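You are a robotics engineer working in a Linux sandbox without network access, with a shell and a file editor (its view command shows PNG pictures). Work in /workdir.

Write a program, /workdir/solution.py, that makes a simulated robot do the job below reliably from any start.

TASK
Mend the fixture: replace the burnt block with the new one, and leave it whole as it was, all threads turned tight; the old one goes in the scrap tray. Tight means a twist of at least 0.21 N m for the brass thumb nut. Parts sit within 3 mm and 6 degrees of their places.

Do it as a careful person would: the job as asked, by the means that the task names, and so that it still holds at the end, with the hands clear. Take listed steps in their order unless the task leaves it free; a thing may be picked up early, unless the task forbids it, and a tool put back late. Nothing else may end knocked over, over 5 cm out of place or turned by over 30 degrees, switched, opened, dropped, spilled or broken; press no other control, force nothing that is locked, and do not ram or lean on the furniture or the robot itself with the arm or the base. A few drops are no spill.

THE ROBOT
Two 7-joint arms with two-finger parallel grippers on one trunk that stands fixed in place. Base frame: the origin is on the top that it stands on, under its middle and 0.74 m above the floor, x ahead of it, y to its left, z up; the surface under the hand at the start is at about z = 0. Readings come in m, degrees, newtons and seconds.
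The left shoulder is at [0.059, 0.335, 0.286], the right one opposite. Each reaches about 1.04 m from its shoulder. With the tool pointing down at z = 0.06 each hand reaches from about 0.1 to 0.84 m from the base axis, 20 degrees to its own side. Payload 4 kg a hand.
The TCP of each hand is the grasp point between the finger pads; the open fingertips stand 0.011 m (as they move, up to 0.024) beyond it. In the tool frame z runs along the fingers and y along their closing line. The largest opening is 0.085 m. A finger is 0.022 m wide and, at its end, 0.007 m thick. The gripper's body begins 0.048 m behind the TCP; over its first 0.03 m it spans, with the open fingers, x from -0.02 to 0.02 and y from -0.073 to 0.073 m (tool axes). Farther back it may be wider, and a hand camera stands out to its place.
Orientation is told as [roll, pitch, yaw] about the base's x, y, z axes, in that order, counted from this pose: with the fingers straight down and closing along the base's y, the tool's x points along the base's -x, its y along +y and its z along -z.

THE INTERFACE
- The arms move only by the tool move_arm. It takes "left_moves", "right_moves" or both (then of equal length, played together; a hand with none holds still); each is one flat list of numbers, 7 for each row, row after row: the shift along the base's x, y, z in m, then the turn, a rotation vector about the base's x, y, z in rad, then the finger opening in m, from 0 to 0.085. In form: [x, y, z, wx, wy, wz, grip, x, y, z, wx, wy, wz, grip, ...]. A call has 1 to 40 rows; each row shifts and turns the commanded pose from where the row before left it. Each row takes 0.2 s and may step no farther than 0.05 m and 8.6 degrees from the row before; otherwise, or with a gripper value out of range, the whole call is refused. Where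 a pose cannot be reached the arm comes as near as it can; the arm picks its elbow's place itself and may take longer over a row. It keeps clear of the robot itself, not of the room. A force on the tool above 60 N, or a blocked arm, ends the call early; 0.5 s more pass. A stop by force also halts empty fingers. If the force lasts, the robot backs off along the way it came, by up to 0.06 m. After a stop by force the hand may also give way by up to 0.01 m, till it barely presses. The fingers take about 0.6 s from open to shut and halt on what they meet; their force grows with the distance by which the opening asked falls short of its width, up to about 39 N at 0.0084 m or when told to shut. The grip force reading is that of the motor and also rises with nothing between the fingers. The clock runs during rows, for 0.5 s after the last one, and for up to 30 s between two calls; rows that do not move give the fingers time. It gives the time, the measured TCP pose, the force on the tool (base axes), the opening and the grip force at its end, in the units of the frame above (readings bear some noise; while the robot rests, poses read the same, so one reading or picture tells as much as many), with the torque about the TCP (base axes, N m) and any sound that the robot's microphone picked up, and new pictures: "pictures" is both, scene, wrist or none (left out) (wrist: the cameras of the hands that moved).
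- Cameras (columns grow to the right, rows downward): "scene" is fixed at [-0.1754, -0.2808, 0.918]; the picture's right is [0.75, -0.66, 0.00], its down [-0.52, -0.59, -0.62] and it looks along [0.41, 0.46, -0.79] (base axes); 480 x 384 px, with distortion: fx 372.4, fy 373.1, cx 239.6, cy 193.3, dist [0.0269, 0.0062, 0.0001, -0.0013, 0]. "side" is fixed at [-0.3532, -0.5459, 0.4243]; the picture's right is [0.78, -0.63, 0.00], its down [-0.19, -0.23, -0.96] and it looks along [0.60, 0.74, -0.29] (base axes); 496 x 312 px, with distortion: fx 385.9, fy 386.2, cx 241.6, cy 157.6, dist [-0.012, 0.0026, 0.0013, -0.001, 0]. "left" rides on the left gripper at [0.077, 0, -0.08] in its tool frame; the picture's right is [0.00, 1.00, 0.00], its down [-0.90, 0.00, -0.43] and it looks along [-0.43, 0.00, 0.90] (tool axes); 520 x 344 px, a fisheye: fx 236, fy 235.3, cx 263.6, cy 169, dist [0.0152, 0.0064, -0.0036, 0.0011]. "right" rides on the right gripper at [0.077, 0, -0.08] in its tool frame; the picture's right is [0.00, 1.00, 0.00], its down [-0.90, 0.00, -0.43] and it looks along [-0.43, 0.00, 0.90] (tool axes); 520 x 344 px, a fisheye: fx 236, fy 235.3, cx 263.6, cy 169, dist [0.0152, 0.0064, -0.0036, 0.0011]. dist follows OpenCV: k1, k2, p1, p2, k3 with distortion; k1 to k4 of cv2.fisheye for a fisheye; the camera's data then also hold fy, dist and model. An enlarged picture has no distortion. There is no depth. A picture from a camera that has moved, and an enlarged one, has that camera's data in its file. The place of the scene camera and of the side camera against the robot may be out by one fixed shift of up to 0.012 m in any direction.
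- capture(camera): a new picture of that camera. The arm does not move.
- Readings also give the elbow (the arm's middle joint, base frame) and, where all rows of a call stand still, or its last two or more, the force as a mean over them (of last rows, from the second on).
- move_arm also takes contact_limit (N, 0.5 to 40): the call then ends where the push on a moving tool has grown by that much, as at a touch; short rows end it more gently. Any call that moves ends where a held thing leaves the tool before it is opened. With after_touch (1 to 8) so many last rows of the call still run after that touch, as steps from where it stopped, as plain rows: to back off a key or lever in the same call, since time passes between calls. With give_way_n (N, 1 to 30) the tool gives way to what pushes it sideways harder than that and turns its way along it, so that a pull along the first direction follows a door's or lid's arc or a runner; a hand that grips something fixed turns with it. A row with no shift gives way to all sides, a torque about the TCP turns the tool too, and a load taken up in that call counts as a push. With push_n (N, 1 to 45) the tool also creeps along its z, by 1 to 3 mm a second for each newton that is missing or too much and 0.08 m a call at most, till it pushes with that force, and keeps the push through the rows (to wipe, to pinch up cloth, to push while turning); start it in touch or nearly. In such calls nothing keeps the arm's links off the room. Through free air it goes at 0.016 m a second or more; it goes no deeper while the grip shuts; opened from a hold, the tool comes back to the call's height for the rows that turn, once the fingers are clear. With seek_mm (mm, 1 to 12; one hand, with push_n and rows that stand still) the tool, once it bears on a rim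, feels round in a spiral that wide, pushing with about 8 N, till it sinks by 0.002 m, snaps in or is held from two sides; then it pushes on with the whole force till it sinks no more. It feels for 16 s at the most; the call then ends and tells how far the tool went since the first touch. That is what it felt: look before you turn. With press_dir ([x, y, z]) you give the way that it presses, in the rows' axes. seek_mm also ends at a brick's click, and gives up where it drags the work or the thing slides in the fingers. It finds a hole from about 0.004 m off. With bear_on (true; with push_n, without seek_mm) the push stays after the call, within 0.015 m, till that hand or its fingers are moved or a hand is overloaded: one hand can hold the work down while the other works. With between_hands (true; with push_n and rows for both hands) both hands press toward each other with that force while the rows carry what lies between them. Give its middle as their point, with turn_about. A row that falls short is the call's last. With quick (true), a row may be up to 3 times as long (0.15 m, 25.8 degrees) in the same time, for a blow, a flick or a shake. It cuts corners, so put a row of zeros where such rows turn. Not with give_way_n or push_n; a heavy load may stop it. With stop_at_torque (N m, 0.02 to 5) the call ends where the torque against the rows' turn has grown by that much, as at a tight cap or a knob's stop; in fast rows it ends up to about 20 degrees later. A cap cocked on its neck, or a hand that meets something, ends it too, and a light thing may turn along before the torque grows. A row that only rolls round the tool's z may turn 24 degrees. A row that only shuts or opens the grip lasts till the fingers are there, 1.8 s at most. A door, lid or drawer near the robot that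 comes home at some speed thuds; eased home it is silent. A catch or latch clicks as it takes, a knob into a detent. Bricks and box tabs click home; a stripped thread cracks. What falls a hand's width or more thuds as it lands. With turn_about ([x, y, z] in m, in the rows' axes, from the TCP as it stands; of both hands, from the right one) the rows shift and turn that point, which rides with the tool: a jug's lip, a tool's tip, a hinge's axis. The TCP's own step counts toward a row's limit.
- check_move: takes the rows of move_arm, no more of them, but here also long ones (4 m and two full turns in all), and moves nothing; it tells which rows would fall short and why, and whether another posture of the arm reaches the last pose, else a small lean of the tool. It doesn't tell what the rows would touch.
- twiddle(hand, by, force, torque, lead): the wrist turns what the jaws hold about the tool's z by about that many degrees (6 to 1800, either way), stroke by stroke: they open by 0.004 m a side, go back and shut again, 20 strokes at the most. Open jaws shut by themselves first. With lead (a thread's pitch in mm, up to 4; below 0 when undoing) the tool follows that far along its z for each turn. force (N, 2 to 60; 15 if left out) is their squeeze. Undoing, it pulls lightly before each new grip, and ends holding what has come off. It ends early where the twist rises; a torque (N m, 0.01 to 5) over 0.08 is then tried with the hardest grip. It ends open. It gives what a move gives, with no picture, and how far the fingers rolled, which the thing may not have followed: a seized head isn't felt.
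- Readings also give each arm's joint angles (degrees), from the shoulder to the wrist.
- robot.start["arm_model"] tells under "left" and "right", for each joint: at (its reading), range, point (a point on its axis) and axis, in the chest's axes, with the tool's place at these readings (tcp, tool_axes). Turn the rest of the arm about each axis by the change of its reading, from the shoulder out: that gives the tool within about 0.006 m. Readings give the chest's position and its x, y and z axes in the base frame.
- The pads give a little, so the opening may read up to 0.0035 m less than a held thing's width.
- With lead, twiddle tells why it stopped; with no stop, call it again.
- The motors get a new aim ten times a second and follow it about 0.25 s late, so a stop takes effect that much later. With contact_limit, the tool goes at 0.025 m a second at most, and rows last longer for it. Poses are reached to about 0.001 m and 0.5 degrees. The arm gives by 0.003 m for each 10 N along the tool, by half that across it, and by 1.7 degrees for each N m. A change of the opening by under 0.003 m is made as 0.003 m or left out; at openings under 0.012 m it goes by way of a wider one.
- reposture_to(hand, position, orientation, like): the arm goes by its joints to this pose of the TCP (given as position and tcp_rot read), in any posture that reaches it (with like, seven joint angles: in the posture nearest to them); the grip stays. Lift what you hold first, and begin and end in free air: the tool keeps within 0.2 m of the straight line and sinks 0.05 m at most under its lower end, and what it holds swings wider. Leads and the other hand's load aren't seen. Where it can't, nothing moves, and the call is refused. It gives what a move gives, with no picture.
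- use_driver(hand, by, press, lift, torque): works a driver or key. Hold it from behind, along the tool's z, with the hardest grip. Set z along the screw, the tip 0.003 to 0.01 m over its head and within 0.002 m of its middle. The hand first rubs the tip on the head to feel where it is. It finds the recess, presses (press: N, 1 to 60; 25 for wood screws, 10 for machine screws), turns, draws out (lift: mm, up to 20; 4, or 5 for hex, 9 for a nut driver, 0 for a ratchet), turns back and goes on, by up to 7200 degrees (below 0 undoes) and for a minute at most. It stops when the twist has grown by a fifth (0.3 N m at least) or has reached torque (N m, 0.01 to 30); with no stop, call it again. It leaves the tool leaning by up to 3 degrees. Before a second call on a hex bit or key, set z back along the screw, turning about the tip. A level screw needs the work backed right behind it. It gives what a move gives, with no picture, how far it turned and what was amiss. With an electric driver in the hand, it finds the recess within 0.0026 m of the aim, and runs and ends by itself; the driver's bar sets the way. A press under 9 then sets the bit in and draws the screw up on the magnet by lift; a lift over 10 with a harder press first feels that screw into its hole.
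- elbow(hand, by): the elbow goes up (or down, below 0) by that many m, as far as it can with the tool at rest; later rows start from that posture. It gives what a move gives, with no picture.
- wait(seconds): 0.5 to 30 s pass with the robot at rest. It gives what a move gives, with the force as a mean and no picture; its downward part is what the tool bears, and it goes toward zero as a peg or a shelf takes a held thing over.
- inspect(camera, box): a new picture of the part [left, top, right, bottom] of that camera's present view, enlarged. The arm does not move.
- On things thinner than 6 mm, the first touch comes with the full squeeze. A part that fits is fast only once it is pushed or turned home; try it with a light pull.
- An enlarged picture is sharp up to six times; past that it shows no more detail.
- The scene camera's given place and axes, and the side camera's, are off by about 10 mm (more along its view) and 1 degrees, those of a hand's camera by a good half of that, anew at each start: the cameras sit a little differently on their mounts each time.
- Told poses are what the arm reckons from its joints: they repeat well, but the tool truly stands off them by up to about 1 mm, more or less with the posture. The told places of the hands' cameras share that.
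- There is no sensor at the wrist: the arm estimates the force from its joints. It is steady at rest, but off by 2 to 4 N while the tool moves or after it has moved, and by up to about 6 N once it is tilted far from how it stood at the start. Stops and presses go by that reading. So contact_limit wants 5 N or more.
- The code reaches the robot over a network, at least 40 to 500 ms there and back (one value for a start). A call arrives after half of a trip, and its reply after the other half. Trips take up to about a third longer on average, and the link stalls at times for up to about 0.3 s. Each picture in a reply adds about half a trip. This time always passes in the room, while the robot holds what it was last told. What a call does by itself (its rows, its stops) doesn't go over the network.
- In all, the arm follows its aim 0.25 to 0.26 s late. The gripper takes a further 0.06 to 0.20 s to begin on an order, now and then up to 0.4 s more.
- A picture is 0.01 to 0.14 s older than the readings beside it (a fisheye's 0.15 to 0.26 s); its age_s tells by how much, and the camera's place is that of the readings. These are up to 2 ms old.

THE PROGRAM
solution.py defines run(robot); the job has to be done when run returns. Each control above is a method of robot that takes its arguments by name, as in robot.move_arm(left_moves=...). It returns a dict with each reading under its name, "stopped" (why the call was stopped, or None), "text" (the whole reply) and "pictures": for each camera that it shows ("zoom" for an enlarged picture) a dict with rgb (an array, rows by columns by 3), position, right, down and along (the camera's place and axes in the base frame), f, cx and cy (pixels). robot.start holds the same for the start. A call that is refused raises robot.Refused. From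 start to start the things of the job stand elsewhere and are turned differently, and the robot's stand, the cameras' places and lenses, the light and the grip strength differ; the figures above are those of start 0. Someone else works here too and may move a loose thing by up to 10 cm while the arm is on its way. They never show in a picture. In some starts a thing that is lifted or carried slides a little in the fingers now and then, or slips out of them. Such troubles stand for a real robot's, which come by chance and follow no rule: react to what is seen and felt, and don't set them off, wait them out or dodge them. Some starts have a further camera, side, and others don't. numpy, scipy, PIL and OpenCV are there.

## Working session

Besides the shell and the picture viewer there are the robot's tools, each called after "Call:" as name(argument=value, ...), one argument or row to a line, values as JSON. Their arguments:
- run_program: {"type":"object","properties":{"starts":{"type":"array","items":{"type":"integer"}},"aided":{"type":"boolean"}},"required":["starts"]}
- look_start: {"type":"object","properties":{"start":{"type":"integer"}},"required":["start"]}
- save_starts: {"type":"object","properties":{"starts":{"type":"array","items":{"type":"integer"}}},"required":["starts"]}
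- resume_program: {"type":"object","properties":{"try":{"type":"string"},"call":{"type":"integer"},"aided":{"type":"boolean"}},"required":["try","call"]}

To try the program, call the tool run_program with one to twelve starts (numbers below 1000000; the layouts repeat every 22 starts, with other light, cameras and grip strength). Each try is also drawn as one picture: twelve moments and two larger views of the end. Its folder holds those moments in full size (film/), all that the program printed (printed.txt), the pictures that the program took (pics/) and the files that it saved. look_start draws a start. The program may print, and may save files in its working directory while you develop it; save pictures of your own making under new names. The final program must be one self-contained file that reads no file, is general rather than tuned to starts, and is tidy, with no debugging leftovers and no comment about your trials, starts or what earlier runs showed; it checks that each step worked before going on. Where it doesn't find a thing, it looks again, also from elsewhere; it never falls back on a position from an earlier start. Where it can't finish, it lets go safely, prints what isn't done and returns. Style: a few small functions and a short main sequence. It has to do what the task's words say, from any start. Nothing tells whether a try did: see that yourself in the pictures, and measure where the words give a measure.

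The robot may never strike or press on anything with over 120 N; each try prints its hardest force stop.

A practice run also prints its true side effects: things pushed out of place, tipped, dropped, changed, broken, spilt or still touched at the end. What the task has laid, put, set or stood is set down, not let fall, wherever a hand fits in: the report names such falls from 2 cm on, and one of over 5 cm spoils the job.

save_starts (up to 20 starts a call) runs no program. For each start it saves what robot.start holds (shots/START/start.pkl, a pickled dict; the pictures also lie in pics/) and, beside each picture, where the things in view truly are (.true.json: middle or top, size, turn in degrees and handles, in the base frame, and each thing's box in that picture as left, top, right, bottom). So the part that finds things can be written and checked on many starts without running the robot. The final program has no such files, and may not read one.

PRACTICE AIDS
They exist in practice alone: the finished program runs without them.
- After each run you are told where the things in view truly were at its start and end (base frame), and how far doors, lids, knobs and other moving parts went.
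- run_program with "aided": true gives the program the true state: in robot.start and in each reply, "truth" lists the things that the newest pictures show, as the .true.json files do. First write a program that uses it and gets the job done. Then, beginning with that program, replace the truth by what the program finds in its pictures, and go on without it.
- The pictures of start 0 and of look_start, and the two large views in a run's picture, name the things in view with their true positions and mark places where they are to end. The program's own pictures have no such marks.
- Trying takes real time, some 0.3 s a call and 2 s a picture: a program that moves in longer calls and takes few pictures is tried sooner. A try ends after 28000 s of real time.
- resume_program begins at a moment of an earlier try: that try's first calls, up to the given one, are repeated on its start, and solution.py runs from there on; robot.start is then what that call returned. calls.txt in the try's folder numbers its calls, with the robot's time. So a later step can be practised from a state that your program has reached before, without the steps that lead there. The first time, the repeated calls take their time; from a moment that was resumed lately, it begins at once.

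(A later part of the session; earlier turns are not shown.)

View /workdir/dev/v.png

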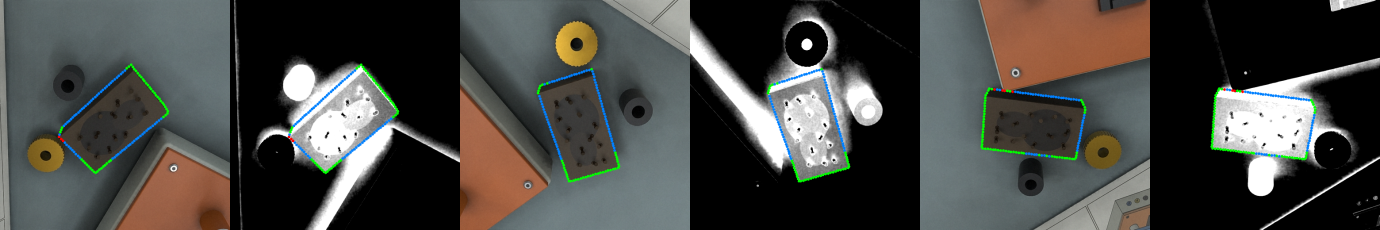

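```bash
cd /workdir; ls; ls dev runs | head -100; wc -l dev/p*.py; cat dev/build.sh
```

```text
__pycache__
dev
pics
runs
shots
solution.py
start0
dev:
build.sh
dbg.py
drop.py
e7.py
e8.py
kin.py
kp.py
lay.py
ld.py
lg.sh
mock.py
mont.py
off.py
old
old2
old3
old4
p0.py
p1.py
p2.py
p3.py
p4.py
p_arm.py
post.py
reach.py
sub.py
v.png

runs:
003_start0
004_start0
005_start0
006_start0
007_start0
008_start0
009_start0
010_start0
011_start1
011_start13
011_start15
011_start19
011_start4
011_start8
012_start0
012_start10
012_start11
012_start15
012_start16
012_start18
012_start2
012_start21
012_start3
012_start5
012_start6
012_start9
013_start0
013_start10
013_start2
013_start5
014_start0
014_start10
014_start2
014_start5
015_start10
016_start0
016_start1
016_start10
016_start12
016_start13
016_start2
016_start4
016_start5
016_start7
016_start8
017_start2
018_start2
019_start0
019_start10
019_start12
019_start13
019_start14
019_start17
019_start2
019_start4
019_start5
019_start8
020_start0
020_start10
020_start13
020_start14
020_start2
020_start4
021_start2
022_start2
023_start2
024_start1
024_start10
024_start12
024_start3
   85 dev/p0.py
  121 dev/p1.py
  117 dev/p2.py
  104 dev/p3.py
  431 dev/p4.py
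  154 dev/p_arm.py
   23 dev/post.py
 1035 total
#!/bin/bash
# build.sh [final]: solution.py with or without the debug wrappers
cd /workdir; cat dev/p0.py dev/p1.py dev/p2.py dev/p3.py dev/p4.py > solution.py; wc -l solution.py
[ "$1" = final ] || cat dev/dbg.py $1 >> solution.py; python3 -m py_compile solution.py
```

```bash
cd /workdir/dev; cat p0.py p1.py p2.py
```

```text
"""Mends the fixture: takes it apart, swaps the burnt block for the new one and builds it up again."""
import cv2
import numpy as np
from numpy.linalg import inv, norm
from scipy import ndimage, optimize
from scipy.spatial.transform import Rotation

# A pose is [x, y, z, roll, pitch, yaw] in m and rad, a frame is its 4 x 4 matrix. In the hand's frame the
# fingers point along -z and close along y, and the camera stands out toward -x.
OPEN, HOVER, LEAD, THREAD, TIGHT, POSTS = 0.085, 0.09, 0.00125, 0.007, 0.3, (-0.075, 0.075)
FEET = np.array([[0.06, 0.33], [0.06, -0.33]])
RANDOM = np.random.default_rng(0)


class Trouble(Exception):
    """A step did not work."""


def wrap(angle):
    return (angle + np.pi) % (2 * np.pi) - np.pi


def frame(pose):
    rows = np.reshape(pose, (-1, 6))
    matrix = np.tile(np.eye(4), (len(rows), 1, 1))
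    matrix[:, :3, :3], matrix[:, :3, 3] = Rotation.from_euler('xyz', rows[:, 3:]).as_matrix(), rows[:, :3]
    return matrix.reshape(*np.shape(pose)[:-1], 4, 4)


def shift(x=0.0, y=0.0, z=0.0, roll=0.0, pitch=0.0, yaw=0.0):
    return frame(np.stack(np.broadcast_arrays(x, y, z, roll, pitch, yaw), -1))


def pose_of(matrix):
    return np.r_[matrix[:3, 3], Rotation.from_matrix(matrix[:3, :3]).as_euler('xyz')]


def placed(matrix, points):
    return points @ np.swapaxes(matrix[..., :3, :3], -1, -2) + matrix[..., None, :3, 3]


def apart(one, other):
    return norm(one[..., :3, 3] - other[..., :3, 3], axis=-1)


def lean(matrix):
    return np.arccos(matrix[..., 2, 2].clip(-1, 1))


def raised(pose, by):
    return pose + [0, 0, by, 0, 0, 0]


def moved(matrix, values, free):
    """The frame shifted along and turned about the base's axes; `free` tells which entries of a pose the values are."""
    change = np.zeros(6)
    change[list(free)] = values
    return shift(*matrix[:3, 3]) @ frame(change) @ shift(*-matrix[:3, 3]) @ matrix


def best(found):
    return max(found, key=lambda one: one[0])


def grid(*values):
    return np.stack(np.meshgrid(*values, indexing='ij'), -1).reshape(-1, len(values))


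def circle(radius, z, count):
    angles = np.arange(count) * 2 * np.pi / count
    return np.c_[radius * np.cos(angles), radius * np.sin(angles), np.full(count, z)]


def finger_reach(gap):
    """How far the fingertips stand beyond the TCP at this opening."""
    return np.sqrt(0.0572 ** 2 - (gap / 2 - 0.0052) ** 2) - 0.0324


def hand_points(gap, width):
    """Points on the fingers as they close from that gap to that width, the body, the camera and the wrist."""
    fingers = [grid([-0.011, 0, 0.011], [-gap / 2 - out, gap / 2 + out], [z])
               for out, z in ((0, -finger_reach(width)), (0.007, -finger_reach(width)), (0.016, 0), (0.028, 0.02))]
    body = grid(np.linspace(-0.024, 0.024, 5), np.linspace(-0.075, 0.075, 13), [0.044])
    camera = grid(np.linspace(-0.103, -0.05, 5), np.linspace(-0.024, 0.024, 5), [0.066])
    return np.vstack([*fingers, body, camera, *(circle(min(0.03 + 0.15 * z, 0.06), z, 20) for z in (0.075, 0.13, 0.2, 0.28, 0.36))])


class Arm:
    """One arm: its readings, a rough model of its reach, its moves and its camera."""

    def __init__(self, robot, side):
        self.robot, self.side, self.sense = robot, side, 1 if side == 'right' else -1
        model = robot.start['arm_model'][side]
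        points = np.array(model['point'] + [model['tcp']]) + robot.start['chest position']
        self.shoulder = np.r_[points[0, :2], points[1, 2]]
        self.links = norm(points[[3, 5, 7]] - points[[1, 3, 5]], axis=1)
        self.read(robot.start, new_aim=True)
        self.gap, self.mount, self.bench_colour = OPEN, np.eye(4), np.ones(3)
        self.wide = View(robot.start['pictures'][side], self)
        self.lens, self.home = inv(self.frame) @ self.wide.told, self.facing(0, 0.19, 0.45)

    def read(self, reply, new_aim=False):
        """Takes in a reply; False if the call was stopped."""
        get = lambda name: np.array(reply[f'{self.side}_{name}'])
        self.reply, self.joints, self.opening = reply, np.radians(get('joint angles')), float(get('opening'))
        self.frame = frame(np.r_[get('position'), np.radians(get('tcp_rot'))])
        self.pose = self.pose_for(self.frame, self.sense * self.joints[6])
        if new_aim or reply['stopped']:
            self.aim = self.pose
        return not reply['stopped']

    def bearing(self, hand):
        wrist = hand[..., :3, 3] + self.links[2] * hand[..., :3, 2] - self.shoulder
        return np.arctan2(wrist[..., 1], wrist[..., 0])

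    def pose_for(self, hand, wrist=None):
        """The pose of this frame, its yaw counted as the last joint has to turn for it."""
        pose = pose_of(hand)
        middle = self.bearing(hand) - np.pi + (self.sense * self.posture(hand)[0][6] if wrist is None else wrist)
        return np.r_[pose[:5], middle + wrap(pose[5] - middle)]

    def posture(self, hands):
        """Joint angles with the elbow up for frames of the hand, and how far they stay from their ends."""
        upper, fore, hand = self.links
        wrist = hands[..., :3, 3] + hand * hands[..., :3, 2] - self.shoulder
        span, bearing = norm(wrist, axis=-1), self.bearing(hands)
        elbow = np.arccos(np.clip((span ** 2 - 0.025 ** 2 - upper ** 2 - fore ** 2) / (2 * upper * fore), -1, 1))
        lean = np.arccos(wrist[..., 2] / span) - np.arctan2(fore * np.sin(elbow), upper + fore * np.cos(elbow))
        rest = np.swapaxes(shift(pitch=lean + elbow, yaw=bearing)[..., :3, :3], -1, -2) @ hands[..., :3, :3] * [1, -1, -1]
        twist, bend = np.arctan2(rest[..., 1, 2], rest[..., 0, 2]), np.arccos(np.clip(rest[..., 2, 2], -1, 1))
        roll = np.arctan2(rest[..., 2, 1], -rest[..., 2, 0])
        joints = np.stack([self.sense * bearing, lean, 0 * lean, elbow, -self.sense * twist, bend, -self.sense * roll], -1)
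        margins = [2 * (2.53 - elbow), elbow - 0.25, 2.04 - bend, bend - 0.08, 1.6 - abs(twist), 3.05 - abs(roll)]
        return joints, np.min(margins, axis=0)

    def rows(self, path, step, turn):
        poses = [self.aim]
        for goal in path:
            count = max(norm((goal - poses[-1])[:3]) / step, np.abs(goal - poses[-1])[3:].sum() / turn)
            poses += list(np.linspace(poses[-1], goal, int(count) + 2)[1:])
        poses = np.array(poses)
        turns = Rotation.from_euler('xyz', poses[:, 3:])
        return np.c_[np.diff(poses[:, :3].round(4), axis=0), (turns[1:] * turns[:-1].inv()).as_rotvec(),
                     np.full(len(poses) - 1, self.gap)].ravel().tolist()

    def move(self, *path, gap=None, step=0.04, turn=0.145, **options):
        """Moves through the poses; False if it was stopped or fell short."""
        self.gap = self.gap if gap is None else gap
        rows, self.aim = self.rows(path, step, turn), path[-1]
        for i in range(0, len(rows), 280):
            if not self.read(self.robot.move_arm(**{self.side + '_moves': rows[i:i + 280]}, **options)):
                return False
        if norm((self.pose - self.aim)[:3]) > 0.01:
            self.aim = self.pose
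        return self.aim is path[-1]

    def settle(self, pose):
        """Moves there and corrects what the arm stands off."""
        for _ in range(3):
            if not self.move(pose, pose):
                return False
            if np.abs((self.pose - pose) * [1, 1, 0.5, 0.05, 0.05, 0.07]).max() < 0.0004:
                break
            self.aim = pose + 0.6 * (self.pose - pose)
        return True

    def grip(self, gap):
        self.gap = gap
        self.read(self.robot.move_arm(**{self.side + '_moves': [0.0] * 6 + [gap]}))

    def holds(self, part):
        return abs(self.opening + 0.001 - part.width) < 0.004

    def reposture(self, pose):
        self.read(self.robot.reposture_to(hand=self.side, position=pose[:3].tolist(), orientation=np.degrees(wrap(pose[3:])).tolist(),
                                          like=np.degrees(self.posture(frame(pose))[0]).tolist()), new_aim=True)

    def facing(self, bearing, radius, z, pitch=0.0):
        """A pose beside the arm's own foot, the camera outward."""
        return self.pose_for(shift(*self.shoulder[:2], z, yaw=bearing) @ shift(radius, pitch=pitch, yaw=np.pi))

    def draw_in(self):
        """Brings the hand back from the furniture and up over the arm's own foot."""
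        home = self.home
        near = np.r_[min(self.pose[0], home[0]), self.pose[1], max(self.pose[2], 0.38), self.pose[3:]]
        near[5] = 0.75 * near[5] + 0.25 * (self.bearing(frame(near)) - np.pi)
        self.move(near, np.r_[home[0], (near[1:] + home[1:]) / 2], home, gap=0.02)
        self.reposture(home)

    def park(self):
        self.reposture(self.facing(0, 0.25, 0.67, 0.55))

    def door(self, toward):
        """The pose by which the arm passes between its home and the work."""
        bearing = self.bearing(toward)
        return self.facing(np.sign(bearing) * np.clip(abs(bearing), 0.8, 1.2), 0.22, 0.28)

    def look(self, points=None):
        """A new picture, enlarged around these points if there are any."""
        if points is None:
            return View(self.robot.capture(camera=self.side)['pictures'][self.side], self)
        pixels, size = self.wide.project(points, self.frame @ self.lens @ self.mount), self.wide.rgb.shape[1::-1]
        half = np.minimum(np.ptp(pixels, axis=0).max() / 2 + 22, min(size) / 2)
        middle = ((pixels.min(0) + pixels.max(0)) / 2).clip(half, size - half)
        reply = self.robot.inspect(camera=self.side, box=np.r_[middle - half, middle + half].astype(int).tolist())
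        return View(reply['pictures']['zoom'], self)


class Part:
    """A box or a cylinder. Its frame rests `foot` above the bench, or as one of `tipped` (height, roll, pitch) tells.
    The fingertips reach `depth` beyond that frame, and the part goes `entry` deep onto the fixture, into its `seat`."""

    def __init__(self, name, colour, size, foot, tipped=(), seat=None, depth=0.0, entry=0.0, boss=0.0):
        self.name, self.colour, self.round, self.seat, self.entry = name, colour, size[0] == size[1], seat, entry
        self.width, self.gap, half = size[1], min(size[1] + 0.024, OPEN), np.array(size) / 2
        self.on, self.local, self.lost = None, shift(x=9), 0
        rim = circle(half[0], 0, 32) if self.round else grid([-half[0], half[0]], [-half[1], half[1]], [0])
        self.corners = np.vstack([rim + [0, 0, half[2]], rim - [0, 0, half[2]], circle(boss, -foot, 32 * (boss > 0))])
        self.solid = grid(*(np.linspace(-h, h, int(h / 0.006) + 2) for h in half[:2]), [-foot, half[2]])
        self.lies = [shift(z=z, roll=np.radians(roll), pitch=np.radians(pitch)) for z, roll, pitch in [(foot, 0, 0), *tipped]]
        # The turns that leave it looking the same, the frames of the hand that take it across its width, and their cost.
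        self.turns = shift(yaw=np.arange(0, 6.28, np.pi / 8 if self.round else np.pi))
        if name == 'spacer':
            self.turns = np.vstack([self.turns, self.turns @ shift(pitch=np.pi)])
        shallow, aside, pitch = grid(np.arange(0, min(depth + 0.004, 0.011), 0.002), [0, 1, -1], np.arange(24) * np.pi / 12).T
        holds = shift(pitch=pitch) @ shift(aside * max(0.006, half[0] / 2), z=finger_reach(self.width) - depth + shallow)
        clear = placed(inv(holds), self.corners)[..., 2].max(1) < 0.055
        clear &= abs(aside * np.sin(pitch)) * half[0] < 0.025
        self.holds, self.hold_costs = holds[clear], (40 * shallow + 0.35 * abs(aside))[clear]

    @property
    def frame(self):
        return self.local if self.on is None else self.on.frame @ self.local

    def note(self, at, on=None):
        """Notes where the part is, and on what it rides."""
        self.on, self.local, self.lost = on, at if on is None else inv(on.frame) @ at, 0

    def points(self):
        return placed(self.frame, self.corners)

    def fit(self, views, at, free=(0, 1, 5), reach=0.008):
        """The share of the outline that is seen with the nearby frame that suits the pictures best, and that frame."""
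        def residue(values):
            return np.concatenate([edge[3] * view.misfit(edge, moved(at, values, free)) for view, edge in edges] + [0.003 * values])

        for far in (reach, reach / 2, 0.002, 0.001):
            edges = [(view, view.edges(self, at, far)) for view in views]
            values = optimize.least_squares(residue, np.zeros(len(free)), loss='cauchy', f_scale=far / 4, x_scale=0.01, gtol=1e-14, max_nfev=12).x
            at = moved(at, values, free)
        return np.mean([edge[3] * (abs(view.misfit(edge, at)) < 0.0007) for view, edge in edges]), at

    def refit(self, views, at, free=(0, 1, 5), tries=12):
        """The same, tried again from scattered frames as long as much of the outline stays unseen."""
        found = self.fit(views, at, free)
        for _ in range(tries):
            if found[0] < 0.75:
                jump = RANDOM.normal(0, [0.012, 0.012, 0.008, 0.3, 0.3, 0.15])[list(free)]
                found = best([found, self.fit(views, moved(found[1], jump, free), free)])
        return found


class View:
    """A picture of a hand camera, its colours counted against the bench's."""

    def __init__(self, picture, arm):
        self.picture, self.told = picture, np.eye(4)
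        self.told[:3] = np.array([picture[key] for key in ('right', 'down', 'along', 'position')]).T
        self.camera = self.told @ arm.mount
        self.rgb = cv2.GaussianBlur(picture['rgb'].astype(np.float32), (0, 0), 0.8)
        tint = np.log((self.rgb + 6) / (arm.bench_colour + 6)).astype(np.float32)
        light, red, yellow = tint.mean(2), tint[..., 0] - tint[..., 1], (tint[..., 0] + tint[..., 1]) / 2 - tint[..., 2]
        chroma = np.hypot(red, yellow)
        plain = light[(chroma < 0.1) & (abs(light) < 0.45)]
        light -= np.median(plain) if plain.size > 0.1 * light.size else 0
        grey = 2 - chroma / 0.18
        self.classes = dict(
            orange=np.minimum(red - 0.25 * yellow, yellow) / 0.3,
            yellow=(np.minimum(yellow, yellow - 1.3 * red) - 0.05) / 0.35,
            blue=(-yellow - 0.1) / 0.35,
            black=np.minimum((-light - 0.25) / 0.4, grey + 0.7),
            silver=np.minimum((light - 0.04) / 0.2, grey),
            bench=np.minimum(np.minimum(0.5 - light, light + 0.75) / 0.15, 2.2 - chroma / 0.1))

    def project(self, points, camera=None):
        local, picture = placed(inv(self.camera if camera is None else camera), points), self.picture
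        scale = 1 / np.maximum(local[:, 2], 1e-3)
        if picture.get('model') == 'fisheye':
            off = np.hypot(local[:, 0], local[:, 1]) + 1e-9
            angle = np.arctan2(off, local[:, 2]).clip(0, 1.5)
            scale = angle * np.polyval([*picture['dist'][::-1], 1], angle ** 2) / off
        return local[:, :2] * scale[:, None] * [picture['f'], picture.get('fy', picture['f'])] + [picture['cx'], picture['cy']]

    def sample(self, image, pixels):
        return cv2.remap(image, pixels.astype(np.float32), None, cv2.INTER_LINEAR, borderValue=(np.nan,) * 3)

    def edges(self, part, at, reach):
        """Points of the part's outline, their outward normals, the edges found along these and how clear those are."""
        pixels = self.project(placed(at, part.corners))
        hull = cv2.convexHull(pixels.astype(np.float32), returnPoints=False).ravel()
        hull = np.r_[hull, hull[0]]
        sides = np.diff(pixels[hull], axis=0)
        ends = np.r_[0, np.cumsum(norm(sides, axis=1) * (np.diff(hull // 64) == 0))]  # A boss is an outline of its own.
        along = (np.arange(120) + 0.5) / 120 * ends[-1]
        points = np.c_[tuple(np.interp(along, ends, part.corners[hull, i]) for i in range(3))]
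        normals = (sides[:, ::-1] * [1, -1] / norm(sides, axis=1, keepdims=True))[np.searchsorted(ends, along) - 1]
        per_metre = self.picture['f'] / placed(inv(self.camera) @ at, points)[:, 2]
        steps = np.arange(-int(reach * per_metre.mean()) - 5, int(reach * per_metre.mean()) + 6)
        lines = self.project(placed(at, points))[:, None] + normals[:, None] * steps[:, None]
        profile = self.sample(self.classes[part.colour], lines)
        drop = ndimage.correlate1d(profile.clip(0, 1), [1, 1, 1, 0, 0, 0, -1, -1, -1], axis=1) / 3
        outside = ndimage.correlate1d(profile.clip(0, 1), [0, 0, 0, 0, 0, 0, 1, 1, 1], axis=1) / 3
        strength = norm(np.gradient(self.sample(self.rgb, lines), axis=1), axis=2)
        score = np.nan_to_num(drop.clip(0, 0.6) * (1.1 - outside) * np.sqrt(strength) * -np.gradient(profile.clip(-0.3), axis=1))
        row, best = np.arange(len(points)), (score * (1 - 0.3 * (steps / steps[-1]) ** 2))[:, 4:-4].argmax(1) + 4
        before, peak, after = (score[row, best + i] for i in (-1, 0, 1))
        between = np.clip((before - after) / np.minimum(2 * (before - 2 * peak + after), -1e-6), -1, 1)
        clear = np.nan_to_num(np.minimum(drop[row, best] / 0.5, strength[row, best] / 5)).clip(0, 1)
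        return points, normals / per_metre[:, None], lines[row, best] + normals * between[:, None], clear

    def misfit(self, edges, at, camera=None):
        points, normals, found, clear = edges
        return ((self.project(placed(at, points), camera) - found) * normals).sum(1)
```

```bash
cd /workdir/dev; cat p3.py
```

```text
class Bench:
    """A map of the bench top: where it is bare, and how high things stand on it."""
    CELL, CORNER, SHAPE = 0.0025, np.array([-0.25, -0.9]), (300, 760)

    def __init__(self):
        self.places = (self.CORNER + grid(*map(np.arange, self.SHAPE)) * self.CELL).reshape(*self.SHAPE, 2)
        self.bare, self.parts, self.kept, (x, y) = np.zeros(self.SHAPE, bool), [], [], self.places.transpose(2, 0, 1)
        # Nothing passes over the arms' feet or the mast, and the hand is wary of coming near them.
        tall = np.any([self.distance(foot - [back, 0]) < 0.052 for foot in FEET for back in (0, 0.03)], 0) | ((x < 0.026) & (abs(y) < 0.026))
        self.fixed = np.select([tall, (x < 0.065) & (abs(y) < 0.025), self.distance([0, 0]) < 0.055], [1, 0.12, 0.07])
        self.wary = self.widened(tall, 0.035)

    def distance(self, place):
        return norm(self.places - place, axis=-1)

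    def cells(self, points):
        index = ((points[..., :2] - self.CORNER) / self.CELL).round().astype(int).clip(0, np.array(self.SHAPE) - 1)
        return index[..., 0], index[..., 1]

    def from_above(self, view, image, z):
        pixels = view.project(np.c_[self.places.reshape(-1, 2), np.broadcast_to(z, self.SHAPE).ravel()])
        return np.nan_to_num(view.sample(image, pixels.reshape(*self.SHAPE, 2)))

    def widened(self, image, margin):
        return cv2.dilate(np.float32(image), cv2.getStructuringElement(cv2.MORPH_ELLIPSE, (2 * round(margin / self.CELL) + 1,) * 2))

    def cover(self, points, margin=0.0):
        """The cells under these points' convex hull."""
        cover = np.zeros(self.SHAPE, np.uint8)
        cv2.fillConvexPoly(cover, cv2.convexHull(np.int32(np.c_[self.cells(points)[::-1]])), 1)
        return self.widened(cover, margin) > 0

    def note_bare(self, view):
        """Adds the wide, smooth stretches of the bench's colour in this picture."""
        light = np.log(cv2.GaussianBlur(view.rgb.mean(2), (0, 0), 0.8) + 6)
        smooth = self.from_above(view, np.float32((view.classes['bench'] > 0.5) & (np.hypot(*np.gradient(light)) < 0.035)), 0) > 0.5
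        rays = self.places - view.camera[:2, 3]
        for foot in FEET - view.camera[:2, 3]:
            smooth &= norm(rays * (rays @ foot / (rays ** 2).sum(-1)).clip(0, 1)[..., None] - foot, axis=-1) > 0.05
        labels, count = ndimage.label(ndimage.binary_opening(smooth, iterations=2))
        each = np.arange(count + 1)
        bright = ndimage.mean(self.from_above(view, view.classes['silver'].clip(0, 1), 0), labels, each)
        self.bare |= ((np.bincount(labels.ravel()) * self.CELL ** 2 > 0.015) & (bright < 0.6) & (each > 0))[labels]

    def note_strangers(self, eyes):
        """Takes all else that isn't bare, or hidden by a part, for a thing that stands the higher the wider it is."""
        known = np.zeros(self.SHAPE, bool)
        for points in (part.points() for part in self.parts):
            eye = min(eyes, key=lambda eye: norm(eye - points[0]))
            known |= self.cover(np.vstack([points, eye + (points - eye) * eye[2] / (eye[2] - points[:, 2:])]), 0.03)
        height = 0.02 + 3 * ndimage.distance_transform_edt(~self.bare) * self.CELL
        behind_stand = abs(self.places[..., 0] + 0.06) < 0.06
        self.fixed = np.maximum(self.fixed, np.select([self.bare | known, behind_stand], [0, height.clip(0, 0.05)], height))

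    def tops(self, parts):
        """How high these parts stand, cell by cell."""
        tops = np.zeros(self.SHAPE)
        for part in parts:
            cover = self.cover(part.points()) * part.points()[:, 2].max()
            if 'tray' in part.name:
                cover[ndimage.binary_erosion(cover, iterations=2)] = 0.004
            tops = np.maximum(tops, cover)
        return tops

    def update(self, without=None):
        lying = [part for part in self.parts if part is not without and not isinstance(part.on, Arm)]
        self.heights = self.widened(np.maximum(self.fixed, self.tops(lying)), 0.005)

    def room(self, points):
        """How far these points, as a group, stand above what lies under them; -1 among the furniture on the wall."""
        furniture = (points[..., 0] > 0.38) & (points[..., 2] > 0.28)
        return np.where(furniture, -1, points[..., 2] - self.heights[self.cells(points)]).min(-1)

    def spots(self, part):
        """Frames on bare bench where the part lies well away from all else, the nearest first."""
        taken = [other.points() for other in self.parts if other is not part] + [points for width, points in self.kept if width != part.width]
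        taken = np.any([self.cover(points, 0.015) for points in taken], 0)
        room = ndimage.distance_transform_edt(self.bare & ~taken & (self.fixed == 0) & (self.places[..., 0] > -0.07)) * self.CELL
        places = self.places[::6, ::6][room[::6, ::6] > part.width / 2 + 0.012]
        spots = shift(*places.T[..., None], yaw=np.arange(0, 0.1 if part.round else 3.1, np.pi / 12)).reshape(-1, 4, 4)
        spots = spots[room[self.cells(placed(spots, part.solid))].min(-1) > 0.012]
        return spots[np.argsort(apart(spots, part.frame))]

    def search(self, views, part, lie, where=True):
        """The score and frame with which the part and its riders stand out best in these cells."""
        mean = lambda image, kernel: cv2.filter2D(np.float32(image), -1, np.float32(kernel / kernel.sum()))
        shown = lambda colour, z: np.mean([self.from_above(view, view.classes[colour].clip(0, 1), z) for view in views], 0)
        group = [(part, np.eye(4))] + [(rider, rider.local) for rider in self.parts if rider.on is part and rider.colour in ('blue', 'yellow')]
        others = [other for other in self.parts if part not in (other, other.on)]
        allowed = where & (self.fixed < 0.07)
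        for other in others:
            allowed &= ~(self.cover(other.points(), 0.005) & (other.colour == part.colour))
        floor, found = self.tops(others), []
        colours = [shown(one.colour, floor + lie[2, 3] + at[2, 3]) * allowed for one, at in group]
        bare = np.maximum(shown('bench', 0), floor > 0)
        for turned in shift(yaw=np.arange(0, 0.1 if part.round and abs(lie[2, 2]) > 0.9 else np.pi, 0.1)) @ lie:
            shapes = [self.cover(placed(turned @ at, one.corners) + [*self.places[64, 64], 0])[:129, :129] for one, at in group]
            bands = [self.widened(shape, 0.03) - self.widened(shape, 0.012) for shape in shapes]
            score = np.mean([mean(colour, shape) - mean(colour, band) for colour, shape, band in zip(colours, shapes, bands)], 0)
            score *= np.sqrt(mean(bare, bands[0]).clip(0.1))
            found.append((score.max(), shift(*self.places.reshape(-1, 2)[score.argmax()], floor.flat[score.argmax()]) @ turned))
        return best(found)
```

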